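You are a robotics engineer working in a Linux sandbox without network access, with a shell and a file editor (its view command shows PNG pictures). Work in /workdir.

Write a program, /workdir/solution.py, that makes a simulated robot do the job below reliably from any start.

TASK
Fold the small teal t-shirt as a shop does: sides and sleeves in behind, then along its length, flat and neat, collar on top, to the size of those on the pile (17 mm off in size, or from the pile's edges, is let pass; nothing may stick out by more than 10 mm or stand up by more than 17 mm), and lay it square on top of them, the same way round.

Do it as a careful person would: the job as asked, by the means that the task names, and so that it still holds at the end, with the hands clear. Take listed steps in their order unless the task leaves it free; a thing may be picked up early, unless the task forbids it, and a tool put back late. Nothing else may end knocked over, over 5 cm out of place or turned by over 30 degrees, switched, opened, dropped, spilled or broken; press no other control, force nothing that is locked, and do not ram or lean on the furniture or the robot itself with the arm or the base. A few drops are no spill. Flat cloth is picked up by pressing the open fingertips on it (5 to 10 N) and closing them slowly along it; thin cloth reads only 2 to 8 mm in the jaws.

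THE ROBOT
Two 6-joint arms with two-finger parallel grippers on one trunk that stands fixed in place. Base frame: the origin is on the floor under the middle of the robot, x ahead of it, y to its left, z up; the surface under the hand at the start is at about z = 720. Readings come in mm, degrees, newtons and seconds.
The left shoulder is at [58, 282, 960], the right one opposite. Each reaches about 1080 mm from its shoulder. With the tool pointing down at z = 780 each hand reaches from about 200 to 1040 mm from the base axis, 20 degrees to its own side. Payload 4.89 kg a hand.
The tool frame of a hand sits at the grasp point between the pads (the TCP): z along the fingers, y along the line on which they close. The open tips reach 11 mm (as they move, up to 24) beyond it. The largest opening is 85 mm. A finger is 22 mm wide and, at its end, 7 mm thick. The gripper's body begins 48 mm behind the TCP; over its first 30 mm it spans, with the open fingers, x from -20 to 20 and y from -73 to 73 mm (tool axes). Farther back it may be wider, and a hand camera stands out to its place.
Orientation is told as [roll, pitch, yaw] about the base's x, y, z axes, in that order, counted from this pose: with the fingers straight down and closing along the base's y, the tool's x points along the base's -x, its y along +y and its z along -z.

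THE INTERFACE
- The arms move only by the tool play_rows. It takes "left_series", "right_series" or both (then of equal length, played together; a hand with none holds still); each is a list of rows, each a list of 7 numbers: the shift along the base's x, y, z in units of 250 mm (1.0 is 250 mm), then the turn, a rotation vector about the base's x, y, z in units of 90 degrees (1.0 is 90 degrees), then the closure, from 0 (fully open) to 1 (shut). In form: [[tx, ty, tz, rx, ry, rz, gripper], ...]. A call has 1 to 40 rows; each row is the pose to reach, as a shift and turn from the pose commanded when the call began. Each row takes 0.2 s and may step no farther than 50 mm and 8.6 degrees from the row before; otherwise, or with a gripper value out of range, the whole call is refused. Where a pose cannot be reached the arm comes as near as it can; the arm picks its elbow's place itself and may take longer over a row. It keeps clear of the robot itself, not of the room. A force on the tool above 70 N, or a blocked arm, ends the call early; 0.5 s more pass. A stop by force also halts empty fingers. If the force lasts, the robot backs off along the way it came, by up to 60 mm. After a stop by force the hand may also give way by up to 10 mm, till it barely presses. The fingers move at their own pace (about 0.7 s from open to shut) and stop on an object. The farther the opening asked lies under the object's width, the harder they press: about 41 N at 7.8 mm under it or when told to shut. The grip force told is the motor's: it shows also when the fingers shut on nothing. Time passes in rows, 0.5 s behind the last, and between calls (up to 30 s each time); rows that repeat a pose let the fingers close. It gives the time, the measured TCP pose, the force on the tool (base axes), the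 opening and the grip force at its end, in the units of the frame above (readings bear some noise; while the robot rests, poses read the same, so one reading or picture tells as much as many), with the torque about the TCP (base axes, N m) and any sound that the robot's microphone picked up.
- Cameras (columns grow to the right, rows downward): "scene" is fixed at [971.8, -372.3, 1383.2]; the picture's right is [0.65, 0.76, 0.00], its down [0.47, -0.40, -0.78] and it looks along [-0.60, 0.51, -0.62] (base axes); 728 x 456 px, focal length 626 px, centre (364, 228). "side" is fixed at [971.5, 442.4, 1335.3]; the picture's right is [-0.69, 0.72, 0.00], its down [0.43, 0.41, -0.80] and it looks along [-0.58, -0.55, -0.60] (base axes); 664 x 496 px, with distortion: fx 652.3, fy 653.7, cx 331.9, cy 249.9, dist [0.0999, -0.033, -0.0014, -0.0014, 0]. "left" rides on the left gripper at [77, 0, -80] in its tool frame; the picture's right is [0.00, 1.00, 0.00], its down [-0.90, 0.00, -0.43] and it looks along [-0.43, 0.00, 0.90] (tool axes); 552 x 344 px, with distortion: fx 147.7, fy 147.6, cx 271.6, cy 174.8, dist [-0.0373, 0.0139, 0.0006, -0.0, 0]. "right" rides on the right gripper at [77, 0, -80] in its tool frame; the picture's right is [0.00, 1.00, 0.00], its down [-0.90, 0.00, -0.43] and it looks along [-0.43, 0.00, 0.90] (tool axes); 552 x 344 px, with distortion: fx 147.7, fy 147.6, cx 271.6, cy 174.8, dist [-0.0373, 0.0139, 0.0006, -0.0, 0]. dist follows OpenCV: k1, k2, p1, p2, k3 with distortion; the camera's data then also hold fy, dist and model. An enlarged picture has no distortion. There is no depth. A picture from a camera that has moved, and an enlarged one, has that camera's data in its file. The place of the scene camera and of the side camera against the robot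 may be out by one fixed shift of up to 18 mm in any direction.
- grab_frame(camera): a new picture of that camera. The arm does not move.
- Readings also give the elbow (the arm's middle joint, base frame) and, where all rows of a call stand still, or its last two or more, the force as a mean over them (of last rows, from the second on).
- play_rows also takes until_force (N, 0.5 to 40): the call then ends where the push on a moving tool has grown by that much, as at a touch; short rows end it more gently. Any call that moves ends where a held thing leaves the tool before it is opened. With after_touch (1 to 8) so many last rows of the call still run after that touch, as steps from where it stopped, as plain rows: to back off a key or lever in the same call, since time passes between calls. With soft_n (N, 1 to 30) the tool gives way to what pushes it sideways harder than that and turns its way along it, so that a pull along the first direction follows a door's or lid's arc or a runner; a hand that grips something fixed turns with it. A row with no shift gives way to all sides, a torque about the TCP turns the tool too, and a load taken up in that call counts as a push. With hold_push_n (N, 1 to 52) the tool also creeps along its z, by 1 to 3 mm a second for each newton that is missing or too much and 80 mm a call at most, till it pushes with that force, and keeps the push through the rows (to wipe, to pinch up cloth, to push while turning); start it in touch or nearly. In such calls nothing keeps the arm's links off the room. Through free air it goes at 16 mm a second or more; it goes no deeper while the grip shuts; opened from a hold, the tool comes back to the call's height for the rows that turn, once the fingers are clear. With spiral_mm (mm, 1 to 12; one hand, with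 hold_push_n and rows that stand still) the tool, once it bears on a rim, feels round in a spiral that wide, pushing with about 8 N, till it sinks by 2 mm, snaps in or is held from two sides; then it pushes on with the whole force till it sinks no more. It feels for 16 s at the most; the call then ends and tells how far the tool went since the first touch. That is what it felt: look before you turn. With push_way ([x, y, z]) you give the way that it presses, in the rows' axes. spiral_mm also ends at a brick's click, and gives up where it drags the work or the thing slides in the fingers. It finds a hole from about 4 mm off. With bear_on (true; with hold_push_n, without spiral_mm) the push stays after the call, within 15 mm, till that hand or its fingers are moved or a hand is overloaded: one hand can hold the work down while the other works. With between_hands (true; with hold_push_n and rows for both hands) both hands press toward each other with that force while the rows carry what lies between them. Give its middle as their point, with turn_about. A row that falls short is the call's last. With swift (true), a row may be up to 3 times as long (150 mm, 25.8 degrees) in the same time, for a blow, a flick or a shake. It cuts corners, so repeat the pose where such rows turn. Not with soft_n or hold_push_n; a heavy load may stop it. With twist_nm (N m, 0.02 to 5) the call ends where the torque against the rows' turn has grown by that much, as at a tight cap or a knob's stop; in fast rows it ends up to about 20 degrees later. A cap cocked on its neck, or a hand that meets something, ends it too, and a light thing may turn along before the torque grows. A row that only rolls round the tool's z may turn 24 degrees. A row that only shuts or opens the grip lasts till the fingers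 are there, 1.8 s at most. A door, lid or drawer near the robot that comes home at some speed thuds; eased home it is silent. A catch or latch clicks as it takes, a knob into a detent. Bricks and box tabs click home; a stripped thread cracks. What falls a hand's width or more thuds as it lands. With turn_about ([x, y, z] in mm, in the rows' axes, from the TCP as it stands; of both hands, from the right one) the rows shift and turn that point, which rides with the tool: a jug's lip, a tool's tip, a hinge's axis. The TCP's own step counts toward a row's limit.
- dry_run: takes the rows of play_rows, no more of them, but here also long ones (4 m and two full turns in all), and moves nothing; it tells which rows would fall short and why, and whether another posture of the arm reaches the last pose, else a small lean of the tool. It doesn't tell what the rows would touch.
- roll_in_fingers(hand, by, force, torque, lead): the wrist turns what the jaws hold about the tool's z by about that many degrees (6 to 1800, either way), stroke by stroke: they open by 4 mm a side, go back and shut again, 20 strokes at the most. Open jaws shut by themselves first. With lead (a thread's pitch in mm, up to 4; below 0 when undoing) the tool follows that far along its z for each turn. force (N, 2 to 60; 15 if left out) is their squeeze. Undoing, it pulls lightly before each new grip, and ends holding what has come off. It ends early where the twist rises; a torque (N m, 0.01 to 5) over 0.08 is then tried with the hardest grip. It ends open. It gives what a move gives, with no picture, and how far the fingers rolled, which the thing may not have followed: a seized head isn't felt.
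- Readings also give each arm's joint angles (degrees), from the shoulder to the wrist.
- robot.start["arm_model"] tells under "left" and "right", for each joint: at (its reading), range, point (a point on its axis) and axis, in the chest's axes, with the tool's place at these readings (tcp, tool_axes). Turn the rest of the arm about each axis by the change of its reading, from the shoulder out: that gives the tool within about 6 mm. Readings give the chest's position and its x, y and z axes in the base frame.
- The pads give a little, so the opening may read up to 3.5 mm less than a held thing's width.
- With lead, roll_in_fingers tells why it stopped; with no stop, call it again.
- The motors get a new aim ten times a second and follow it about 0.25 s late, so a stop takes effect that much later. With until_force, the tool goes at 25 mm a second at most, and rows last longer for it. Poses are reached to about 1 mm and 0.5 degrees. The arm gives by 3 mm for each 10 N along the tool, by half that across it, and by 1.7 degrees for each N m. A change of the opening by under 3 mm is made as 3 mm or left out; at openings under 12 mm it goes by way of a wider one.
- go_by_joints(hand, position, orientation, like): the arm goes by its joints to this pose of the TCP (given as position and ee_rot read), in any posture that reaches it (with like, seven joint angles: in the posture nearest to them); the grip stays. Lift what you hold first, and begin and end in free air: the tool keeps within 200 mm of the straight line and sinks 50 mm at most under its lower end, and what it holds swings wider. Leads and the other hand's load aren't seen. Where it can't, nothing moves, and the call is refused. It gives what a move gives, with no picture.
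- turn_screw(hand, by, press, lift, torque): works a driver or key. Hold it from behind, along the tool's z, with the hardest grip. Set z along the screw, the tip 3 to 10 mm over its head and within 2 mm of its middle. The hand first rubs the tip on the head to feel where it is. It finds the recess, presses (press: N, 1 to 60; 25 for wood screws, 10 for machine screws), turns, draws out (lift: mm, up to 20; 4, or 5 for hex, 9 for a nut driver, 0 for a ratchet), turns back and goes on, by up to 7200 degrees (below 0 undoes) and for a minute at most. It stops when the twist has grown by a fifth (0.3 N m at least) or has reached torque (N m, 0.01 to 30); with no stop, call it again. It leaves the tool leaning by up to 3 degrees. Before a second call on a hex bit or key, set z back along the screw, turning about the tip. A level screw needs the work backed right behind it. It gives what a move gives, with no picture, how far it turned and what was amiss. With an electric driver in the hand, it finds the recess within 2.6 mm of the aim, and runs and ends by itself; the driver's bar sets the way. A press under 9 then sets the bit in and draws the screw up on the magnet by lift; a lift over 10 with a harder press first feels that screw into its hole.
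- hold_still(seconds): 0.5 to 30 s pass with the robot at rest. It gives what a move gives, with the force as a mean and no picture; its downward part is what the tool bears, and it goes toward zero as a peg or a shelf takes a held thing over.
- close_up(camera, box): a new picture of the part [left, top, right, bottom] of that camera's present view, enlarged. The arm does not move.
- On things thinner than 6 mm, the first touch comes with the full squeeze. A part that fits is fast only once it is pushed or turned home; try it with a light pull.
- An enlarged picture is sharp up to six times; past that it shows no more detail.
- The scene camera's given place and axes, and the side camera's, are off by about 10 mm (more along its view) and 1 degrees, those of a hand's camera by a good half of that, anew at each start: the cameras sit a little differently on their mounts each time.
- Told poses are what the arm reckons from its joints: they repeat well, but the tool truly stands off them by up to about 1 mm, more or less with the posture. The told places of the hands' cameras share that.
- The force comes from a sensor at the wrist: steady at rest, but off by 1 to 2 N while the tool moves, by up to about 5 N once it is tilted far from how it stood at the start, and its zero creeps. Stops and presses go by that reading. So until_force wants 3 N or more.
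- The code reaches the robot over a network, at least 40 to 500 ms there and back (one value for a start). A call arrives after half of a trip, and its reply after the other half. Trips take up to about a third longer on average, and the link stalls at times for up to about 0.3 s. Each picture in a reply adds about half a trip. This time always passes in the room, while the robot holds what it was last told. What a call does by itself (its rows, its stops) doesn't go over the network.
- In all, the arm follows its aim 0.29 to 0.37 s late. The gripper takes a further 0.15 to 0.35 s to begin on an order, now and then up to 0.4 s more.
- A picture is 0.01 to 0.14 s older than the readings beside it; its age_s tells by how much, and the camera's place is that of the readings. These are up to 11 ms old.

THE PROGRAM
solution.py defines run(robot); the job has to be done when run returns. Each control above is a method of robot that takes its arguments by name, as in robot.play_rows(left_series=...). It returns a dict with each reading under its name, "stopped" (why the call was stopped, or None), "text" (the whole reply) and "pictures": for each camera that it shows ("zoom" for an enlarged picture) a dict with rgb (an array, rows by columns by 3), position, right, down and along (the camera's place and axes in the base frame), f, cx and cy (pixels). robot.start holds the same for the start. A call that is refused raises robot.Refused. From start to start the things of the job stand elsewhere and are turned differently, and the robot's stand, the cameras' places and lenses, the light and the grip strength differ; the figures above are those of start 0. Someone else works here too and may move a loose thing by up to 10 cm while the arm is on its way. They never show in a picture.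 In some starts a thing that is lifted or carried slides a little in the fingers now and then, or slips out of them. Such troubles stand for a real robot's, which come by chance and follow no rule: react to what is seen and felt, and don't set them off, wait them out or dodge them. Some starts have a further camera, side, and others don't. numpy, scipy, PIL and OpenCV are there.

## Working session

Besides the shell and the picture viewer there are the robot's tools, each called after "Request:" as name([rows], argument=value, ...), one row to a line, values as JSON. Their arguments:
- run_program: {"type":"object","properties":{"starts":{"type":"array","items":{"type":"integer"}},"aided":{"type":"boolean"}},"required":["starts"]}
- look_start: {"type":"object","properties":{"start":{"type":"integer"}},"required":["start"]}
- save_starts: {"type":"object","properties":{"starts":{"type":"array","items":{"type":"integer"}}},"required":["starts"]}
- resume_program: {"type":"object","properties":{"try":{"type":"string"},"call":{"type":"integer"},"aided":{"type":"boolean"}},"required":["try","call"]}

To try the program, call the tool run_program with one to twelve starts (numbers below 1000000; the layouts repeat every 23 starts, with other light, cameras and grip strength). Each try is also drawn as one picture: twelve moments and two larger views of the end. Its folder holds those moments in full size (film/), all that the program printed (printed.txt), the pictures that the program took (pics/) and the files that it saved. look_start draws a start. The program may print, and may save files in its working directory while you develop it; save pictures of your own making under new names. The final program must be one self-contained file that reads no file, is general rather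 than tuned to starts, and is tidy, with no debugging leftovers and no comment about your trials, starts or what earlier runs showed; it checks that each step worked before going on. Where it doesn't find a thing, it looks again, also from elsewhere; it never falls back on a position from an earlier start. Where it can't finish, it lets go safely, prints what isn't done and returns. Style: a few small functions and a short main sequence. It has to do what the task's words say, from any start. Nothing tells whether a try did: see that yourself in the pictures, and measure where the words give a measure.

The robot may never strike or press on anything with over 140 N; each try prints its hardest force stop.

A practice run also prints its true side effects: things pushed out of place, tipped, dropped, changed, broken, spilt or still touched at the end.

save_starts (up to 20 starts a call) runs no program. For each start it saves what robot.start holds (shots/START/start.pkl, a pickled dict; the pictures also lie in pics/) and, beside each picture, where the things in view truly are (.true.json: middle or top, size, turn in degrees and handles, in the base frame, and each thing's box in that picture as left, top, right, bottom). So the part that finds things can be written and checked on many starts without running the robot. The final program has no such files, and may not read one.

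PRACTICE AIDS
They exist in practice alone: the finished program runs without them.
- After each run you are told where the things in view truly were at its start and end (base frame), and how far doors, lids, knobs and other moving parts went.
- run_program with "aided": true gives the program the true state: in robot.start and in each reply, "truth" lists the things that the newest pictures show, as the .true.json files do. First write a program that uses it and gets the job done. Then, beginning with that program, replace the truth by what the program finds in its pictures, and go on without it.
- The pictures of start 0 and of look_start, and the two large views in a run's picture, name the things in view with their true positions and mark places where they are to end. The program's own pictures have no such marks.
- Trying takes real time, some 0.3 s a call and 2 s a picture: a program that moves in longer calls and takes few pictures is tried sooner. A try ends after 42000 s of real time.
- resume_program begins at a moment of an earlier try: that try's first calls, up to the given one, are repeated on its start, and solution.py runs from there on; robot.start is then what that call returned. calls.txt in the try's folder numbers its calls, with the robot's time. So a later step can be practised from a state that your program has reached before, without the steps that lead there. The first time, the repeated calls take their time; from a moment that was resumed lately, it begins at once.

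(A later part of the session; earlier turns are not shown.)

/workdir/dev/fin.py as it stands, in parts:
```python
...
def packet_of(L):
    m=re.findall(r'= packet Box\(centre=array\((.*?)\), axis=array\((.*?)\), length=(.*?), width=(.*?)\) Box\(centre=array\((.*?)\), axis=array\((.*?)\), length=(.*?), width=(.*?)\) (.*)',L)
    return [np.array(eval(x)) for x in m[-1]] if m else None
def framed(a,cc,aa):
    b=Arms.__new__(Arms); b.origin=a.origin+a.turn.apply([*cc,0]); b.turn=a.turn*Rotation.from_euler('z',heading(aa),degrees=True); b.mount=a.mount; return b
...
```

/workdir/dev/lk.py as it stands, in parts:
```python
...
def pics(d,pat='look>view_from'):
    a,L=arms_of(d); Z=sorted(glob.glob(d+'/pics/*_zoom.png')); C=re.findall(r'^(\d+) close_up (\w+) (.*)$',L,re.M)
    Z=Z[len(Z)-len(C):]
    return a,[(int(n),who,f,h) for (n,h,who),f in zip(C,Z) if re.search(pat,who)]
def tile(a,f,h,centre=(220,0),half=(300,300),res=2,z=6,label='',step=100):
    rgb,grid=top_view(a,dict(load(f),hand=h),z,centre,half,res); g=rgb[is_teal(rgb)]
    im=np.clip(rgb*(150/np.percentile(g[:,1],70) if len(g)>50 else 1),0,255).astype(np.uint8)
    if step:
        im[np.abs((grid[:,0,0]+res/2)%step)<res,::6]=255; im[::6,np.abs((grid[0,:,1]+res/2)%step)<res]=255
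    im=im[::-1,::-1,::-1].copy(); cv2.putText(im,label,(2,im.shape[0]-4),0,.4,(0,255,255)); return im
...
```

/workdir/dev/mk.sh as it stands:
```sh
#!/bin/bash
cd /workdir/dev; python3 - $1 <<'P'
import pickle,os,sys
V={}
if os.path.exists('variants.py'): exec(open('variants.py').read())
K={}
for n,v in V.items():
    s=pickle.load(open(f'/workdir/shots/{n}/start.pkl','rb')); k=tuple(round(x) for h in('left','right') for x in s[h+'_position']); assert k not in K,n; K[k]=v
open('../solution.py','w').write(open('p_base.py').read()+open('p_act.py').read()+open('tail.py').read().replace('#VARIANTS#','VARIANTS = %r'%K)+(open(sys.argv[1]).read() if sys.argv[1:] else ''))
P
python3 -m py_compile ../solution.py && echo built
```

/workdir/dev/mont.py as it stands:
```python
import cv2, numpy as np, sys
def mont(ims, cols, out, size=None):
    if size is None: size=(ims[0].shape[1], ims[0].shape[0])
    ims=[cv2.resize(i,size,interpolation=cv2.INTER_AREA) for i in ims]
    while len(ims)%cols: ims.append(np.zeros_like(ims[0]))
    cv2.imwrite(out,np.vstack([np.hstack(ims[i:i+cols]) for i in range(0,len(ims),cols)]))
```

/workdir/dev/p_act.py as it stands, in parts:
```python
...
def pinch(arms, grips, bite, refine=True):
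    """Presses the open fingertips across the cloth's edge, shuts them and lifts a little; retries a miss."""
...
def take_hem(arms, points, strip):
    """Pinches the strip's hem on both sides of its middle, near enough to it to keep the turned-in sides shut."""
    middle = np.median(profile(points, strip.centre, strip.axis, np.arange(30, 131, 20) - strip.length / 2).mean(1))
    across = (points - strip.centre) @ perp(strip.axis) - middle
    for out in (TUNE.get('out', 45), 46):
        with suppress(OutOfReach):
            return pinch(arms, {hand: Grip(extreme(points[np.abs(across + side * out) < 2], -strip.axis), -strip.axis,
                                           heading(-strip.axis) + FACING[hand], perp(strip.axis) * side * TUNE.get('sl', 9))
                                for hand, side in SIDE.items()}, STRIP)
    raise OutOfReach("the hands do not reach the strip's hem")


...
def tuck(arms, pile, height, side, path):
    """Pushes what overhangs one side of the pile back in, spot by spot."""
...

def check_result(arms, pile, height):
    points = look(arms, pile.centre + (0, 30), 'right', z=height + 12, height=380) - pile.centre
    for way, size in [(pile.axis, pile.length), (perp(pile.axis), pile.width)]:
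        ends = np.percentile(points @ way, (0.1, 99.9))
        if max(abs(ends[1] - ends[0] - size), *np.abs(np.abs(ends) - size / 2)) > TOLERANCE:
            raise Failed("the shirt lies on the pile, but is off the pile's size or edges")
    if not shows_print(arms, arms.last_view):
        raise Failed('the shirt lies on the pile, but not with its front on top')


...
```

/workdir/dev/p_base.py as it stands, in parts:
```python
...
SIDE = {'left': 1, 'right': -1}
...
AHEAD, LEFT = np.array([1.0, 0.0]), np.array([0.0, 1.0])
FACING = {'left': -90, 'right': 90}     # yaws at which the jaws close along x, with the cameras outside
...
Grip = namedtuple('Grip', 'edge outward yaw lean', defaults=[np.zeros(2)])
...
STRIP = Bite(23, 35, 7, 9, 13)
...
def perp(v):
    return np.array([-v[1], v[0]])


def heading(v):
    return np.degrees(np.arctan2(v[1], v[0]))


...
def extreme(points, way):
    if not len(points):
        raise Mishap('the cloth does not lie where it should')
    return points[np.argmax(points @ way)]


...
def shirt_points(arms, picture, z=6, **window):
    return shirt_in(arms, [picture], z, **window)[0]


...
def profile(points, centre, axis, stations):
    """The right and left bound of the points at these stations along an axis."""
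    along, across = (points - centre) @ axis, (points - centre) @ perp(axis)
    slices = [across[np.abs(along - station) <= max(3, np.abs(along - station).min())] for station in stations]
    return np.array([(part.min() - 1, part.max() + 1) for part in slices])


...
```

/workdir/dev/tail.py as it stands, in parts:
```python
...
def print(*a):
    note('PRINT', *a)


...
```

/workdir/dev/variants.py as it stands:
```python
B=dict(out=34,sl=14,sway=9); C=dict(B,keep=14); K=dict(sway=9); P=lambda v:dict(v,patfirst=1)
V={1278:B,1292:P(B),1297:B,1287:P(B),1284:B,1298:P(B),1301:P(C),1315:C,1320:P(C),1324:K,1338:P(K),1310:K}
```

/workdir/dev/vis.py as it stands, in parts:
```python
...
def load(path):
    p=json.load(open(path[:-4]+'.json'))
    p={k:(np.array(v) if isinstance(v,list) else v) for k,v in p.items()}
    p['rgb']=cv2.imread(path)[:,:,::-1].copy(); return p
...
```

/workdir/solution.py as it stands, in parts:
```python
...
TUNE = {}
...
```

```bash
cd /workdir/dev; cat lk.py | head -60; cat > pe.py <<'E'
from fin import *
from end import last_pile
from multiprocessing import Pool
def one(d):
    s=d.split('start')[1]; a,P=pics(d); L=open(d+'/log.txt').read(); m=packet_of(L)
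    c,ax,ln,w,pc,pax,pl,pw,h=m
    fn=[p for p in P if 'peek' in p[1]]; tags=re.findall(r'= peek (\w+)',L); b=framed(a,pc,pax); out=[]; ims=[]
    for p,tag,seg in zip(fn,tags,re.split(r'= peek \w+',L)):
        pts=shirt_points(b,dict(load(p[2]),hand=p[3]),h+12,centre=(0,0),half=(170,150),res=1.0)
        x=np.percentile(pts[:,0],(.03,99.97)); y=np.percentile(pts[:,1],(.03,99.97)); pr=profile(pts,np.zeros(2),AHEAD,[-85,-40,0,40,75])
        t=re.findall(r'^      T (\[\[.*?\]\]) neck (\[.*?\]) open \S+ top (\S+)',seg,re.M)
        o='s%-4s L%-2d %-5s size %3.0f x %3.0f | near %3.0f far %3.0f left %3.0f right %3.0f | L %-22s R %-22s'%(s,int(s)%23,tag,np.ptp(x),np.ptp(y),-x[0]-114.5,x[1]-114.5,y[1]-94.5,-y[0]-94.5,(pr[:,1]-94.5).round().astype(int),(-pr[:,0]-94.5).round().astype(int))
        if t:
            Q=np.array(eval(t[-1][0])+[eval(t[-1][1])],float); F=lambda q:'(%d %d %d)'%((q[:2]-pc)@pax,(q[:2]-pc)@perp(pax),q[2])
            o+=' hem '+F(Q[0])+F(Q[1])+' neck '+F(Q[4])+' top %d'%(float(t[-1][2])-782)
        out.append(o)
        im=tile(b,p[2],p[3],(0,0),(150,125),1.0,h+12,f's{s} {tag}',0); cv2.rectangle(im,(125-94,150-114),(125+94,150+114),(255,255,255),1); ims.append(im)
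    return out,ims
if __name__=='__main__':
    run=sys.argv[1]; S=sys.argv[2:] or sorted([d.split('start')[1] for d in glob.glob(f'../runs/{run}_start*')],key=int)
    R=Pool(4).map(one,[f'../runs/{run}_start{s}' for s in S])
    for o,_ in R: print('\n'.join(o)); print()
    mont([i for _,ims in R[:4] for i in ims],5,'v.png',(250,300)); mont([i for _,ims in R[4:8] for i in ims],5,'v1.png',(250,300)); mont([i for _,ims in R[8:] for i in ims],5,'v2.png',(250,300))
E
time python3 pe.py 038
```

```text
import sys,re,glob,json,os
from p_base import *
from vis import load
from mont import mont
import pickle
def arms_of(d):
    L=open(d+'/log.txt').read(); o,ang,m=json.loads(re.findall(r'FRAME (.*)',L)[-1])
    a=Arms.__new__(Arms); a.origin=np.array(o); a.turn=Rotation.from_euler('z',ang,degrees=True); a.mount={h:np.array(v) for h,v in m.items()}
    return a,L
def pics(d,pat='look>view_from'):
    a,L=arms_of(d); Z=sorted(glob.glob(d+'/pics/*_zoom.png')); C=re.findall(r'^(\d+) close_up (\w+) (.*)$',L,re.M)
    Z=Z[len(Z)-len(C):]
    return a,[(int(n),who,f,h) for (n,h,who),f in zip(C,Z) if re.search(pat,who)]
def tile(a,f,h,centre=(220,0),half=(300,300),res=2,z=6,label='',step=100):
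    rgb,grid=top_view(a,dict(load(f),hand=h),z,centre,half,res); g=rgb[is_teal(rgb)]
    im=np.clip(rgb*(150/np.percentile(g[:,1],70) if len(g)>50 else 1),0,255).astype(np.uint8)
    if step:
        im[np.abs((grid[:,0,0]+res/2)%step)<res,::6]=255; im[::6,np.abs((grid[0,:,1]+res/2)%step)<res]=255
    im=im[::-1,::-1,::-1].copy(); cv2.putText(im,label,(2,im.shape[0]-4),0,.4,(0,255,255)); return im
if __name__=='__main__':
    run=sys.argv[1]; idx=[int(i) for i in sys.argv[2].split(',')]; res=float(sys.argv[3]); cols=int(sys.argv[4]); S=sys.argv[5:] or sorted([d.split('start')[1] for d in glob.glob(f'../runs/{run}_start*')],key=int)
    ims=[]
    for s in S:
        a,P=pics(f'../runs/{run}_start{s}')
        for i in idx:
            ims.append(tile(a,P[i][2],P[i][3],res=res,label=f's{s} #{P[i][0]}') if -len(P)<=i<len(P) else np.zeros((10,10,3),np.uint8))
    mont(ims,cols,'v.png',(int(600/res),)*2)























Traceback (most recent call last):
  File "/workdir/dev/pe.py", line 23, in <module>
    mont([i for _,ims in R[:4] for i in ims],5,'v.png',(250,300)); mont([i for _,ims in R[4:8] for i in ims],5,'v1.png',(250,300)); mont([i for _,ims in R[8:] for i in ims],5,'v2.png',(250,300))
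    ~~~~^^^^^^^^^^^^^^^^^^^^^^^^^^^^^^^^^^^^^^^^^^^^^^^^^^^^^^^^^
  File "/workdir/dev/mont.py", line 6, in mont
    cv2.imwrite(out,np.vstack([np.hstack(ims[i:i+cols]) for i in range(0,len(ims),cols)]))
                    ~~~~~~~~~^^^^^^^^^^^^^^^^^^^^^^^^^^^^^^^^^^^^^^^^^^^^^^^^^^^^^^^^^^^^
ValueError: need at least one array to concatenate

real	0m0.825s
user	0m0.678s
sys	0m0.170s
```

```bash
cd /workdir/dev; sed -i "s/a,P=pics(d); L=open(d+'\/log.txt').read(); m=packet_of(L)/a,P=pics(d,'peek>view_from'); L=open(d+'\/log.txt').read(); m=packet_of(L)/" pe.py; time python3 pe.py 038
```

```text
s1278 L13 laid  size 230 x 192 | near  -2 far   2 left   6 right  -4 | L [2 4 4 6 8]            R [-22 -12  -8  -2 -12]  hem (93 60 67)(64 -52 66) neck (113 12 64) top 37
s1278 L13 plain size 231 x 192 | near  -2 far   4 left   6 right  -2 | L [0 4 4 6 8]            R [-22 -12  -8  -2 -10] 
s1278 L13 scoop size 230 x 193 | near  -2 far   2 left   4 right  -0 | L [0 0 2 2 6]            R [-20 -10  -6   2  -8]  hem (93 58 67)(64 -55 66) neck (114 8 64) top 37
s1278 L13 pat   size 235 x 194 | near   2 far   4 left   8 right  -2 | L [0 4 4 8 8]            R [-22 -10  -4   0 -12]  hem (93 60 67)(68 -54 65) neck (113 12 64) top 30
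s1278 L13 right size 236 x 195 | near   2 far   6 left  18 right -12 | L [ 8 12 12 18 18]       R [-30 -20 -14 -10 -20]  hem (92 69 67)(68 -45 65) neck (112 23 64) top 30

s1284 L19 laid  size 233 x 179 | near   0 far   4 left   6 right -16 | L [4 4 6 8 8]            R [-22 -20 -20 -16 -16]  hem (96 43 64)(75 -35 67) neck (108 10 64) top 38
s1284 L19 plain size 234 x 179 | near   2 far   3 left   6 right -16 | L [2 2 4 8 6]            R [-22 -20 -18 -16 -16] 
s1284 L19 scoop size 233 x 178 | near   2 far   2 left   2 right -14 | L [2 0 0 4 4]            R [-20 -18 -18 -14 -12]  hem (96 40 64)(74 -37 67) neck (108 6 64) top 37
s1284 L19 pat   size 231 x 180 | near   2 far  -0 left   4 right -12 | L [0 2 2 4 4]            R [-20 -18 -16 -12 -16]  hem (97 42 64)(73 -40 67) neck (105 5 64) top 32
s1284 L19 right size 232 x 180 | near   4 far  -0 left  10 right -20 | L [ 6  8  8 12 10]       R [-26 -24 -22 -20 -22]  hem (97 50 64)(74 -33 67) neck (105 12 64) top 32

s1287 L22 laid  size 227 x 206 | near  -2 far   0 left  16 right   0 | L [ 8  8 14 18  2]       R [-20 -16 -12  -6   2]  hem (82 73 67)(95 -29 70) neck (106 -12 64) top 35
s1287 L22 pat   size 231 x 211 | near   0 far   2 left  18 right   4 | L [ 8 10 14 20  2]       R [-20 -14 -10   0   6]  hem (82 75 66)(97 -30 68) neck (107 -14 64) top 28
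s1287 L22 plain size 232 x 206 | near   2 far   2 left   8 right   8 | L [6 4 8 8 4]            R [-16 -12  -6   4  10]  hem (83 70 66)(96 -35 68) neck (106 -19 64) top 28
s1287 L22 scoop size 233 x 206 | near   2 far   2 left   6 right  12 | L [ 4  4  6  2 -2]       R [-14  -8  -2   8  14]  hem (83 68 66)(95 -39 68) neck (105 -23 64) top 31
s1287 L22 right size 232 x 205 | near   2 far   0 left  14 right   2 | L [10 10 14 12  2]       R [-20 -14 -10  -2   4]  hem (81 77 66)(96 -30 68) neck (105 -13 64) top 31

s1292 L4  laid  size 235 x 171 | near   0 far   6 left  -4 right -14 | L [-6 -6 -6 -2 -4]       R [-24 -26 -24 -20 -14]  hem (86 42 67)(67 -18 67) neck (119 13 63) top 39
s1292 L4  pat   size 239 x 172 | near   4 far   6 left  -4 right -12 | L [-8 -4 -4 -2 -4]       R [-24 -24 -20 -16 -12]  hem (87 44 67)(68 -18 67) neck (117 8 64) top 33
s1292 L4  plain size 239 x 172 | near   4 far   6 left  -4 right -12 | L [-8 -4 -4 -2 -4]       R [-24 -24 -20 -16 -12] 
s1292 L4  scoop size 239 x 172 | near   4 far   6 left  -8 right -10 | L [-10  -8  -6  -6  -6]  R [-22 -22 -18 -14  -8]  hem (87 41 67)(68 -21 67) neck (118 5 64) top 33
s1292 L4  right size 239 x 171 | near   4 far   6 left  -2 right -16 | L [-6 -4 -2 -2 -2]       R [-26 -26 -22 -20 -14]  hem (86 46 67)(67 -16 67) neck (118 12 63) top 33

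s1297 L9  laid  size 241 x 177 | near   6 far   5 left  10 right -22 | L [ 2  2  8 10  8]       R [-22 -22 -22 -24 -24]  hem (63 35 67)(72 -32 67) neck (106 29 64) top 34
s1297 L9  plain size 240 x 176 | near   6 far   4 left   8 right -20 | L [2 2 6 8 6]            R [-22 -20 -22 -24 -24] 
s1297 L9  scoop size 240 x 173 | near   6 far   4 left   6 right -22 | L [2 0 2 6 2]            R [-22 -20 -22 -22 -24]  hem (63 33 67)(71 -34 67) neck (105 27 64) top 37
s1297 L9  pat   size 242 x 178 | near  10 far   2 left  10 right -20 | L [ 4  4  8 10  2]       R [-22 -20 -20 -20 -22]  hem (66 33 67)(71 -34 65) neck (102 23 64) top 28
s1297 L9  right size 243 x 179 | near  12 far   2 left  14 right -24 | L [ 6  8 14 16 10]       R [-24 -24 -26 -24 -26]  hem (65 39 67)(72 -28 65) neck (102 29 64) top 28

s1298 L10 laid  size 235 x 178 | near  -2 far   8 left   6 right -18 | L [2 6 8 6 6]            R [-16 -24 -24 -26 -26]  hem (83 90 64)(49 -17 74) neck (119 8 61) top 37
s1298 L10 pat   size 236 x 178 | near  -0 far   8 left   8 right -20 | L [ 2  8 10  8 10]       R [-18 -24 -24 -26 -26]  hem (82 94 63)(47 -17 71) neck (120 10 61) top 32
s1298 L10 plain size 237 x 177 | near  -0 far   8 left   8 right -20 | L [2 6 6 6 8]            R [-18 -24 -24 -26 -26]  hem (82 93 63)(47 -17 71) neck (120 9 61) top 32
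s1298 L10 scoop size 237 x 175 | near   0 far   8 left   4 right -18 | L [0 4 4 4 4]            R [-18 -22 -22 -24 -22]  hem (82 91 65)(47 -19 71) neck (120 4 61) top 33
s1298 L10 right size 236 x 176 | near  -0 far   8 left  12 right -26 | L [ 8 12 12 12 12]       R [-24 -28 -28 -32 -30]  hem (81 100 65)(48 -12 71) neck (120 14 61) top 34

s1301 L13 laid  size 236 x 193 | near   0 far   6 left  14 right -10 | L [ 6 12 14 14 14]       R [-26 -18 -10 -10 -10]  hem (97 85 66)(69 -47 66) neck (114 21 64) top 35
s1301 L13 pat   size 237 x 197 | near   3 far   4 left  14 right  -6 | L [ 6 12 16 16 14]       R [-26 -20 -12  -8  -6]  hem (97 88 66)(68 -47 66) neck (111 17 64) top 28
s1301 L13 plain size 237 x 193 | near   4 far   4 left  10 right  -6 | L [ 6 10 10 12 10]       R [-26 -18 -10  -8  -6]  hem (96 86 66)(68 -47 66) neck (111 17 64) top 28
s1301 L13 scoop size 238 x 196 | near   4 far   4 left   6 right   2 | L [4 6 6 4 4]            R [-24 -14  -6  -2   2]  hem (96 80 66)(67 -54 66) neck (112 8 64) top 28
s1301 L13 right size 237 x 195 | near   2 far   5 left  18 right -12 | L [14 20 20 18 18]       R [-34 -26 -18 -14 -12]  hem (96 93 66)(69 -42 66) neck (112 22 64) top 28

s1310 L22 laid  size 229 x 188 | near  -0 far   0 left   6 right  -8 | L [0 0 2 4 8]            R [-22 -20 -16  -8  -6]  hem (88 44 67)(79 -19 72) neck (108 5 64) top 32
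s1310 L22 plain size 228 x 186 | near  -0 far  -0 left   4 right  -8 | L [0 0 2 4 6]            R [-22 -20 -16  -8  -6]  hem (88 44 67)(79 -19 72) neck (109 5 64) top 32
s1310 L22 scoop size 228 x 185 | near  -0 far  -0 left   2 right  -6 | L [ 0 -2  0  0  4]       R [-20 -18 -14  -8  -4]  hem (88 43 67)(79 -21 72) neck (109 3 64) top 35
s1310 L22 pat   size 229 x 188 | near   0 far  -0 left   4 right  -6 | L [0 0 4 4 6]            R [-20 -18 -14  -6  -4]  hem (87 43 67)(80 -21 68) neck (108 2 64) top 28
s1310 L22 right size 229 x 187 | near   0 far  -0 left   6 right  -8 | L [0 0 6 6 8]            R [-22 -18 -14  -8  -8]  hem (87 46 67)(80 -18 68) neck (108 5 64) top 28

s1315 L4  laid  size 226 x 192 | near  -2 far  -2 left  14 right -10 | L [ 2  6 10 14  6]       R [-22 -22 -18 -12  -8]  hem (98 87 64)(82 -27 75) neck (108 4 64) top 33
s1315 L4  plain size 226 x 189 | near  -2 far  -2 left  10 right -10 | L [ 2  6  8 10  4]       R [-22 -22 -18 -12  -8]  hem (98 87 65)(82 -27 75) neck (108 4 64) top 33
s1315 L4  scoop size 228 x 189 | near  -2 far   0 left   6 right  -6 | L [2 2 4 8 2]            R [-24 -22 -16  -8  -4]  hem (98 82 65)(83 -31 75) neck (109 -1 64) top 34
s1315 L4  pat   size 230 x 195 | near   0 far   0 left  10 right  -4 | L [ 0  6  6 12  0]       R [-24 -18 -14  -4  -4]  hem (98 84 65)(86 -32 70) neck (109 -1 64) top 28
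s1315 L4  right size 228 x 194 | near  -0 far  -0 left  20 right -16 | L [ 8 14 16 22 12]       R [-32 -28 -24 -16 -14]  hem (95 97 65)(87 -21 70) neck (109 10 64) top 28

s1320 L9  laid  size 234 x 177 | near  -0 far   6 left   8 right -20 | L [ 0  4  6  8 10]       R [-22 -20 -20 -20 -24]  hem (100 55 66)(57 -29 65) neck (114 18 64) top 38
s1320 L9  pat   size 238 x 179 | near   4 far   6 left   8 right -18 | L [-2  4  6  8 10]       R [-24 -20 -18 -18 -20]  hem (100 55 67)(58 -29 66) neck (111 14 64) top 29
s1320 L9  plain size 238 x 178 | near   4 far   6 left   8 right -18 | L [-2  4  6  8  8]       R [-24 -20 -18 -18 -20] 
s1320 L9  scoop size 238 x 177 | near   4 far   4 left   6 right -18 | L [-2  2  4  4  6]       R [-24 -20 -16 -18 -20]  hem (99 54 66)(58 -31 66) neck (112 12 64) top 33
s1320 L9  right size 239 x 177 | near   4 far   6 left  12 right -24 | L [ 4  8 10 12 14]       R [-30 -24 -24 -24 -26]  hem (99 62 66)(58 -23 66) neck (111 20 64) top 33

s1324 L13 laid  size 235 x 188 | near   4 far   2 left   8 right -10 | L [ 8  6  6 10 10]       R [-14 -12 -12  -8  -8]  hem (88 55 69)(64 -47 70) neck (111 16 64) top 32
s1324 L13 plain size 235 x 187 | near   4 far   2 left   8 right -10 | L [8 6 6 8 8]            R [-14 -12 -12  -8  -8]  hem (88 55 68)(64 -47 70) neck (111 16 64) top 32
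s1324 L13 scoop size 235 x 189 | near   4 far   2 left   8 right  -8 | L [8 4 4 6 6]            R [-14 -12 -10  -8  -6]  hem (89 52 68)(63 -49 70) neck (111 14 64) top 36
s1324 L13 pat   size 236 x 191 | near   6 far   2 left  10 right  -8 | L [10  8  6 10 10]       R [-16 -12 -10  -6  -6]  hem (88 54 67)(63 -49 69) neck (107 15 64) top 29
s1324 L13 right size 236 x 191 | near   6 far   2 left  18 right -16 | L [16 16 14 18 20]       R [-24 -20 -18 -14 -16]  hem (87 63 67)(64 -40 69) neck (108 24 64) top 29

s1338 L4  laid  size 234 x 186 | near   2 far   2 left   4 right  -8 | L [6 4 4 6 2]            R [-22 -18 -10  -8  -6]  hem (66 33 66)(79 -38 67) neck (108 -6 64) top 36
s1338 L4  pat   size 237 x 188 | near   4 far   4 left   4 right  -6 | L [4 4 4 6 4]            R [-18 -14 -10  -6  -4]  hem (67 34 66)(81 -40 66) neck (109 -7 64) top 29
s1338 L4  plain size 237 x 187 | near   4 far   4 left   4 right  -6 | L [4 4 4 6 4]            R [-18 -14 -10  -6  -6]  hem (67 33 66)(81 -40 66) neck (109 -7 64) top 29
s1338 L4  scoop size 237 x 187 | near   4 far   4 left   0 right  -2 | L [0 0 0 0 0]            R [-16 -12  -6  -2   0]  hem (67 30 66)(81 -43 66) neck (108 -11 64) top 29
s1338 L4  right size 236 x 187 | near   4 far   2 left  10 right -12 | L [10 10 10 10  8]       R [-26 -20 -16 -12 -10]  hem (67 40 66)(82 -34 66) neck (109 -1 64) top 29

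real	0m2.190s
user	0m3.049s
sys	0m0.394s
```

View /workdir/dev/v2.png

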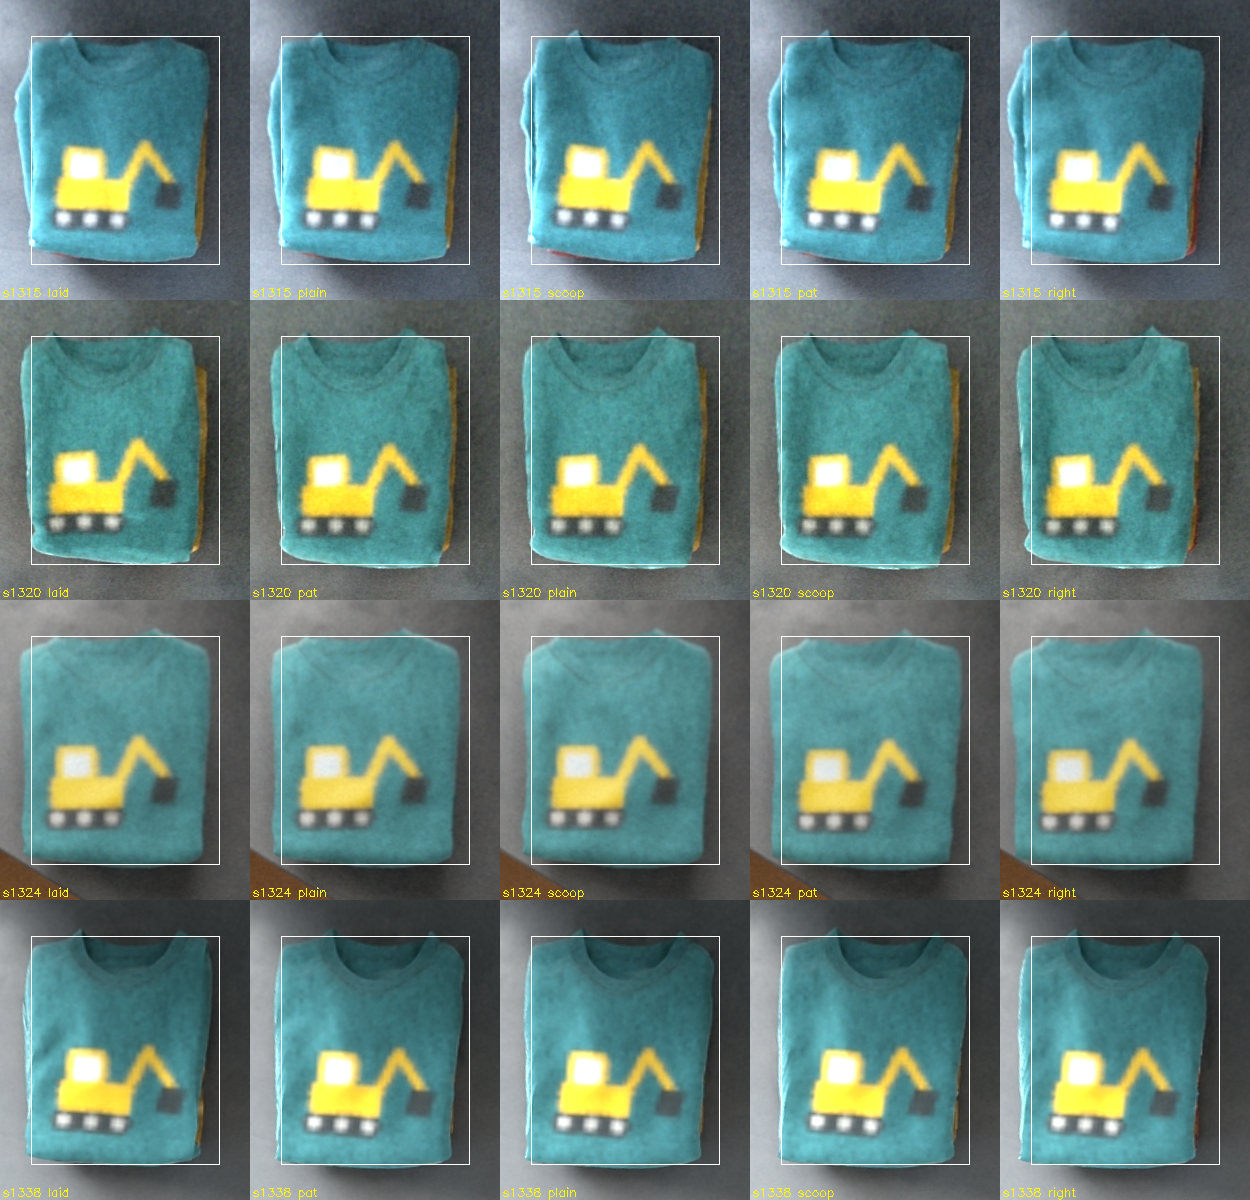

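```bash
cd /workdir/dev; cat tk.py; cat hs.py; grep -c "let_go" ../runs/038_start*/log.txt; grep -h "pinch>let_go" ../runs/038_start*/log.txt | cut -c1-200
```

```text
from te import *
def one(d):
    s=d.split('start')[1]; Z=sorted(glob.glob(d+'/pics/*_zoom.png')); mount={h:np.zeros(6) for h in HANDS}
    k=max(i for i,z in enumerate(Z) if 1095<load(z)['position'][2]<1150 and i>14)
    p=dict(load(Z[k]),hand='left'); ang=heading(p['down'][:2]); a=frame(p['position'][:2],ang,mount)
    pts=shirt_points(a,p,14,centre=(70,0),half=(300,300)); box=fit_box(pts,AHEAD,(.5,.9))
    if abs(box.axis[1])>.3 or box.length>280:
        c=cv2.boxPoints(cv2.minAreaRect(pts.astype(np.float32))); ax=unit(max(c[1]-c[0],c[2]-c[1],key=np.linalg.norm)); box=fit_box(pts,ax*np.sign(ax[0]),(.5,.9))
    b=frame(a.origin[:2]+a.turn.apply([*box.centre,0])[:2],ang+heading(box.axis),mount); ims=[]
    j=max(i for i in range(k) if load(Z[i])['position'][2]>1150)
    for q,c,h,r in((dict(load(Z[j]),hand='left'),(105,0),(250,125),1.),(p,(0,0),(150,125),.8)):
        rgb,_=top_view(b,q,14,c,h,r); g=rgb[is_teal(rgb)]
        im=np.clip((rgb*170/np.percentile(g[:,1],70)-40)*1.3,0,255).astype(np.uint8)[::-1,::-1,::-1].copy(); cv2.putText(im,f's{s}',(2,14),0,.5,(0,255,255)); ims.append(im)
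    return ims
if __name__=='__main__':
    run=sys.argv[1]; S=sys.argv[2:] or sorted([d.split('start')[1] for d in glob.glob(f'../runs/{run}_start*')],key=int)
    R=Pool(2).map(one,[f'../runs/{run}_start{s}' for s in S])
    mont([r[1] for r in R],6,'v.png',(312,375)); mont([r[0] for r in R],6,'v1.png',(250,500))
import re,glob,sys,numpy as np
from fin import packet_of
perp=lambda v:np.array([-v[1],v[0]])
for d in sorted(sum([glob.glob(f'../runs/{r}_start*') for r in sys.argv[1:]],[])):
    try: L=open(d+'/log.txt').read()
    except: continue
    m=packet_of(L)
    if not m: continue
    c,ax,ln,w,pc,pax,pl,pw,h=m
    T=L[L.rindex('= packet'):].split('\n')
    def tr(i):
        for l in T[i+1:i+3]:
            k=re.match(r'      T (\[\[.*?\]\]) neck (\[.*?\])',l)
            if k: return np.array(eval(k[1])+[eval(k[2])],float)
    def hands(l): return [(np.array(k[1].split(),float),float(k[2])) for k in re.finditer(r' [lr]\[(.*?)\] F\[.*?\] w([\d.]+)',l)]
    ip=[i for i,l in enumerate(T) if re.search(r'>pinch l\[',l)]; il=[i for i,l in enumerate(T) if re.search(r'>lift_packet l\[',l)]; iS=[i for i,l in enumerate(T) if re.search(r'stack>stack l\[',l)]
    if not(ip and il and iS) or tr(ip[-1]) is None: continue
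    H=hands(T[ip[-1]]); H2=hands(T[il[-1]]); H3=hands(T[iS[0]])
    if len(H)<2: continue
    q0,q1,q2=tr(ip[-1]),tr(il[-1]),tr(iS[0])
    if q1 is None or q2 is None: continue
    f=lambda q,c,a:((q[:,:2]-c)@perp(a)).round().astype(int)
    a0,a1,a2=f(q0,c,ax),f(q1,c,ax),f(q2,pc,pax)
    push=re.findall(r"touch_down \{'left': ([\d.]+), 'right': ([\d.]+)",'\n'.join(T))
    print('%-14s L%-2d W%3d'%(d[8:],int(d.split('start')[1])%23,w),'acr %3d %3d'%tuple((x[0][:2]-c)@perp(ax) for x in H),'sl %3d %3d'%tuple(x[0][4:6]@perp(ax) for x in H),'F %4.1f %4.1f'%tuple(map(float,push[0])),'w %.1f %.1f'%tuple(x[1] for x in H2),'-> %.1f %.1f'%tuple(x[1] for x in H3),'| hemL %4d %4d %4d | hemR %4d %4d %4d | shL %3d %3d %3d | shR %3d %3d %3d | neck %3d %3d %3d'%tuple(x for k in range(5) for x in (a0[k],a1[k],a2[k])))
../runs/038_start1278/log.txt:9
../runs/038_start1284/log.txt:9
../runs/038_start1287/log.txt:10
../runs/038_start1292/log.txt:9
../runs/038_start1297/log.txt:10
../runs/038_start1298/log.txt:10
../runs/038_start1301/log.txt:9
../runs/038_start1310/log.txt:9
../runs/038_start1315/log.txt:9
../runs/038_start1320/log.txt:9
../runs/038_start1324/log.txt:9
../runs/038_start1338/log.txt:9
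132 [3209s t=336.7] stack>stack>lift_packet>pinch>let_go l[219 -43 76 -91 -9 -17] F[0.9 -0.1 0.3] w40.9  
```

```bash
cd /workdir/dev; diff p_act_036.py p_act.py; diff p_base_036.py p_base.py; python3 hs.py 038; cat mockall.sh
```

```text
148c148
<     if any(np.linalg.norm(a.edge - b.edge) < 80 for a, b in combinations(grips.values(), 2)):
---
>     if any(np.linalg.norm(a.edge - b.edge) < 55 for a, b in combinations(grips.values(), 2)):
160c160
<             grips = {hand: grip for hand, grip in grips.items() if not arms.holds(hand)}
---
>             grips = {hand: grip for hand, grip in grips.items() if not arms.holds(hand, bite.thickness * (deeper < 10))}
162a163,166
>         thin = {hand: grip.outward for hand, grip in grips.items() if arms.holds(hand)}
>         if thin:
>             arms.move({hand: [arms.shifted(hand, up=-10)] for hand in thin})
>             let_go(arms, thin, bite.gap)
481,485c485,486
< def fold_length(arms, points, strip, pile):
<     """Turns the hem over onto the collar end; returns the packet's box, its axis toward the crease."""
<     sideways = {hand: -perp(strip.axis) * SIDE[hand] for hand in HANDS}
<     square = {hand: heading(-strip.axis) + FACING[hand] for hand in HANDS}
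<     crease = strip.centre + strip.axis * (strip.length / 2 - pile.length - 2)
---
> def take_hem(arms, points, strip):
>     """Pinches the strip's hem on both sides of its middle, near enough to it to keep the turned-in sides shut."""
488,489c489,498
<     hem = {hand: extreme(points[np.abs(across + SIDE[hand] * 45) < 5], -strip.axis) for hand in HANDS}
<     pinch(arms, {hand: Grip(hem[hand], -strip.axis, square[hand], way * -9) for hand, way in sideways.items()}, STRIP)
---
>     for out in (TUNE.get('out', 45), 46):
>         with suppress(OutOfReach):
>             return pinch(arms, {hand: Grip(extreme(points[np.abs(across + side * out) < 2], -strip.axis), -strip.axis,
>                                            heading(-strip.axis) + FACING[hand], perp(strip.axis) * side * TUNE.get('sl', 9))
>                                 for hand, side in SIDE.items()}, STRIP)
>     raise OutOfReach("the hands do not reach the strip's hem")
> 
> 
> def hem_target(arms, hand, strip, crease):
>     """The pose in which a hand lays the hem down. A fold mirrors the bite; the fingers keep their slant along it."""
491,496c500,513
<     apart = (held['left'] - held['right']) @ sideways['left'] - 3
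<     swings = {hand: at[3] - square[hand] for hand, at in arms.at.items()}
<     flaps = {hand: (crease - held[hand]) @ strip.axis - 0.15 * abs(swing) - 1 for hand, swing in swings.items()}
<     yaws = {hand: arms.at[hand][3] - 1.4 * swing for hand, swing in swings.items()}     # a fold mirrors the bite
<     turn_over(arms, {hand: pose(crease + strip.axis * flaps[hand] + way * apart / 2, 26, yaws[hand],
<                                 strip.axis * -35 - way * 9) for hand, way in sideways.items()}, 140)
---
>     forward, side, at = -strip.axis, SIDE[hand], arms.at[hand]
>     swing = at[3] - heading(forward) - FACING[hand]
>     slant = np.clip(-side * at[4:6] @ perp(toward(heading(forward) + swing)), TUNE.get('sl', 9), TUNE.get('keep', 40))
>     flap = (held[hand] - crease) @ forward - 0.15 * abs(swing) - 1
>     out = (held['left'] - held['right']) @ perp(forward) / 2 - 0.18 * slant
>     return pose(crease - forward * flap + perp(forward) * side * out, 26,
>                 *slanted(hand, heading(forward) - 0.4 * swing, [35], -side * slant)[0])
> 
> 
> def fold_length(arms, points, strip, pile):
>     """Turns the hem over onto the collar end; returns the packet's box, its axis toward the crease."""
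>     crease = strip.centre + strip.axis * (strip.length / 2 - pile.length - 2)
>     take_hem(arms, points, strip)
>     turn_over(arms, {hand: hem_target(arms, hand, strip, crease) for hand in HANDS}, 140)
527,529c544,545
<     turns = (Rotation.from_euler('ZYX', [(heading(box.axis), -option, hold.slant) for option in pitches], degrees=True)
<              * Rotation.from_euler('z', FACING[hand], degrees=True))
<     options = np.array([pose(place, z + skew[1], *attitude(turn)) for turn in turns])
---
>     options = np.array([pose(place, z + skew[1], *turn)
>                         for turn in slanted(hand, heading(box.axis), pitches, hold.slant)])
633c649
<     sway = 1.5 + min(5, lack['right'] / 8) - 0.18 * holds['right'].slant    # slanted fingers push the cloth aside
---
>     sway = TUNE.get('sway', 0) + 1.5 + min(5, lack['right'] / 8) - 0.18 * holds['right'].slant    # slanted fingers push the cloth aside
648a665,673
> 
> 
> def tuck(arms, pile, height, side, path):
>     """Pushes what overhangs one side of the pile back in, spot by spot."""
>     outward, yaw = perp(pile.axis) * side, heading(pile.axis) + FACING['right']
>     way = [pose(pile.centre + pile.axis * along + outward * (pile.width / 2 + out), height + up, yaw, gap=30)
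>            for along in (-30, 20, 70) for out, up in path]
>     approach(arms, {'right': way[0] + pose((0, 0), 70)})
>     arms.move({'right': way + [way[-1] + pose((0, 0), 70)]}, ([48] + [12] * (len(path) - 2) + [48]) * 3 + [48])
41,42c41,42
< # and the shove inward that makes up for the way the closing finger drags the cloth.
< Bite = namedtuple('Bite', 'depth gap tilt force shove', defaults=[0])
---
> # the shove inward that makes up for the way the closing finger drags the cloth, and how thick a full bite reads.
> Bite = namedtuple('Bite', 'depth gap tilt force shove thickness', defaults=[0, 0])
52c52
< CREASE = Bite(33, 41, 9, 10)
---
> CREASE = Bite(33, 41, 9, 10, 0, 4.6)
115a116,121
> def slanted(hand, bearing, pitches, slant):
>     """The attitudes of jaws that close along a bearing, slanted across it and then pitched along it."""
>     turns = Rotation.from_euler('ZYX', [(bearing, -pitch, slant) for pitch in pitches], degrees=True)
>     return [attitude(turn) for turn in turns * Rotation.from_euler('z', FACING[hand], degrees=True)]
> 
> 
283,284c289,290
<     def holds(self, hand):
<         return 0.4 < self.reading[hand + '_grip_width'] < 20
---
>     def holds(self, hand, thickness=0):
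>         return max(0.4, thickness) < self.reading[hand + '_grip_width'] < 20
460,462c466,471
<     colour = cv2.GaussianBlur(rgb, (0, 0), 0.8)
<     tint = colour / (colour.sum(2, keepdims=True) + 3)
<     vivid = (np.ptp(colour, axis=2) > 0.45 * colour.max(2) + 3) & ~is_teal(rgb) & (grid[..., 0] > 15)
---
>     table = seen(rgb) & (grid[..., 0] > 15)
>     if not table.any():
>         return None
>     grey = np.median(rgb[table], 0)
>     colour = cv2.GaussianBlur(rgb, (0, 0), 0.8) * grey.mean() / grey
>     vivid = (np.ptp(colour, axis=2) > 0.38 * colour.max(2) + 3) & ~is_teal(rgb) & table
467,470c476,480
<     top = blobs(patch & (np.linalg.norm(tint - np.median(tint[patch], 0), axis=2) < 0.085))[0]
<     if not seen(rgb)[top].all():
<         return None
<     return grid[top], top, rgb
---
>     tint = colour / (colour.sum(2, keepdims=True) + 3) - 1 / 3
>     own = np.median(tint[patch], 0)
>     alike = np.linalg.norm(tint - own, axis=2) < 0.42 * np.linalg.norm(own)
>     top = max(blobs(alike & (grid[..., 0] > 15)), key=lambda blob: (blob & patch).sum(), default=patch)
>     return (grid[top], top, rgb) if seen(rgb)[top].all() else None
038_start1278  L13 W168 acr  59 -67 sl -17  -6 F  8.9 11.6 w 6.8 6.5 -> 6.5 6.5 | hemL    5   38   61 | hemR  -43  -58  -53 | shL -14 -16 -11 | shR -57 -57 -49 | neck   4   2  11
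038_start1284  L19 W168 acr  60 -62 sl -11   5 F  6.4 12.3 w 6.9 6.3 -> 6.3 6.3 | hemL    9   33   44 | hemR  -18  -34  -36 | shL -51 -42 -38 | shR -79 -71 -59 | neck   2   5  10
038_start1287  L22 W173 acr  60 -68 sl -13  -3 F  9.4  8.2 w 6.0 6.9 -> 6.0 6.4 | hemL   23   60   74 | hemR    1  -27  -30 | shL  54  42  48 | shR   4  -2  11 | neck  -8 -20 -12
038_start1292  L4  W156 acr  62 -62 sl  -8   5 F  6.7 10.7 w 5.3 6.5 -> 4.9 6.1 | hemL   20   33   42 | hemR  -10  -16  -19 | shL  69  69  73 | shR -65 -66 -65 | neck   8  11  12
038_start1298  L10 W164 acr  60 -61 sl -14   4 F  5.2 14.4 w 6.7 8.1 -> 6.1 7.5 | hemL   47   74   91 | hemR  -22  -25  -18 | shL  44  34  38 | shR -23 -21 -11 | neck  -5  -1   8
038_start1301  L13 W164 acr  60 -67 sl -13  -3 F  6.7 14.7 w 5.9 5.9 -> 5.6 5.6 | hemL   27   69   85 | hemR  -38  -46  -48 | shL  54  54  59 | shR -60 -56 -46 | neck  10  16  21
038_start1310  L22 W166 acr  60 -68 sl -14  -4 F  7.1  7.9 w 6.7 6.1 -> 6.4 5.5 | hemL   13   26   45 | hemR   -5  -26  -19 | shL  -6 -18 -10 | shR -64 -65 -52 | neck   3  -7   6
038_start1315  L4  W164 acr  61 -63 sl  -8   4 F  7.7 13.2 w 6.0 6.4 -> 4.8 6.4 | hemL   12   79   87 | hemR  -36  -34  -26 | shL -27 -20 -10 | shR -71 -68 -53 | neck   5   2   5
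038_start1320  L9  W166 acr  59 -69 sl -19 -10 F  9.8 15.7 w 5.6 6.4 -> 4.8 6.4 | hemL   25   42   54 | hemR  -19  -25  -30 | shL  -9  -8  -3 | shR -64 -61 -57 | neck  10  18  17
038_start1324  L13 W174 acr  60 -64 sl -10  -1 F  6.9 12.9 w 5.9 5.9 -> 5.6 5.9 | hemL   40   42   55 | hemR  -38  -54  -48 | shL -27 -31 -27 | shR -61 -63 -51 | neck  14  10  17
038_start1338  L4  W172 acr  64 -61 sl  -5   4 F  8.1 12.3 w 6.4 6.4 -> 6.1 6.4 | hemL    9   21   33 | hemR  -19  -40  -39 | shL  57  52  51 | shR   4   5   6 | neck -12 -12  -7
#!/bin/bash
cd /workdir/dev
one(){ python3 - $1 <<'P'
import sys,os
n=sys.argv[1]
sys.path.insert(0,'/workdir/dev')
src=open('/workdir/dev/mock2.py').read().replace("os.chdir('/tmp')","os.makedirs('/tmp/mk%s',exist_ok=True); os.chdir('/tmp/mk%s')"%(n,n))
exec(compile(src,'mock2','exec'),{'__name__':'__main__'})
P
}
export -f one
echo "$@" | tr ' ' '\n' | OMP_NUM_THREADS=1 xargs -P2 -I{} bash -c 'one {} > /tmp/mock_{}.txt 2>&1'
for s in "$@"; do cat /tmp/mock_$s.txt; done
```

```bash
cd /workdir/dev; cp p_act.py p_act_038.py; cp p_base.py p_base_038.py; python3 - <<'P'
import re
s=open('p_act.py').read()
a=s.index("    middle = np.median(profile(points, strip.centre, strip.axis, np.arange(30, 131, 20)"); b=s.index("def hem_target")
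s=s[:a]+'''    forward = -strip.axis
    middle = np.median(profile(points, strip.centre, strip.axis, np.arange(30, 131, 20) - strip.length / 2).mean(1))
    across = (points - strip.centre) @ perp(strip.axis) - middle
    pinch(arms, {hand: Grip(extreme(points[np.abs(across + side * 45) < 2], forward), forward,
                            heading(forward) + FACING[hand], perp(strip.axis) * side * 9)
                 for hand, side in SIDE.items()}, STRIP)


'''+s[b:]
s=s.replace("TUNE.get('sl', 9), TUNE.get('keep', 40))","9, 40)").replace("TUNE.get('sway', 0) + 1.5","1.5")
a=s.index("def tuck("); b=s.index("def check_result")
s=s[:a]+s[b:]
assert 'TUNE' not in s
open('p_act.py','w').write(s)
P
echo "V={}" > variants.py; ./mk.sh; time ./mockall.sh 2 10 13 18 2>&1 | tail -30; cat p_base.py p_act.py > ../solution.py; awk 'length>120' ../solution.py; python3 -m pyflakes ../solution.py 2>&1 | head; grep -n "TUNE\|note(" ../solution.py
```

```text
built
== 2 t 254 calls 149 origin [430.  95.] packet [229. 170.] ['hem_place (470, 0)', 'handy 0 0 0s', 'hold l -14 45 66 lack 0; r -4 45 -66 lack 0;'] 
   114 fold>fold_length>let_go {'chest left': (18, 1)}
   115 fold_length>look>view_from>approach {'chest left': (19, 0)}
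== 10 t 341 calls 171 origin [430. 116.] packet [272. 272.] ['hem_place (430, 0)', 'handy 105 121 7s', 'hold l -17 3 66 lack 0; r 5 3 -66 lack 0;'] 
== 13 t 286 calls 156 origin [430. 134.] packet [232. 170.] ['hem_place (390, -90)', 'handy 27 75 2s', 'hold l -11 45 66 lack 0; r -1 45 -66 lack 0;'] 
   39 hang_and_lay {'pile right 6': (2, 17)}
   59 hang_and_lay {'pile right 6': (13, 17)}
   136 stack>stack {'arms43': (13, 23)}
== 18 t 311 calls 174 origin [430. 134.] packet [269. 269.] ['hem_place (430, 0)', 'handy 52 60 4s', 'hold l -23 3 66 lack 0; r 5 3 -66 lack 0;'] 
   24 hang_and_lay {'chest right': (16, 10)}
   25 hang_and_lay {'chest right': (15, 2)}
   31 hang_and_lay {'chest right': (18, 0)}
   40 hang_and_lay {'chest right': (18, 16)}
   41 hang_and_lay {'chest right': (14, 1)}
   64 hang_and_lay {'chest right': (15, 6)}
   65 hang_and_lay {'chest right': (14, 4)}
   71 hang_and_lay {'chest right': (14, 0)}
   93 fold_sides>fold_side>fold_side>let_go {'arms30': (17, 4)}
   106 fold_sleeve>pinch>touch_down {'pile right 6': (13, 3)}
python3.13: No module named pyflakes
real	0m20.971s
user	0m33.224s
sys	0m0.302s
```

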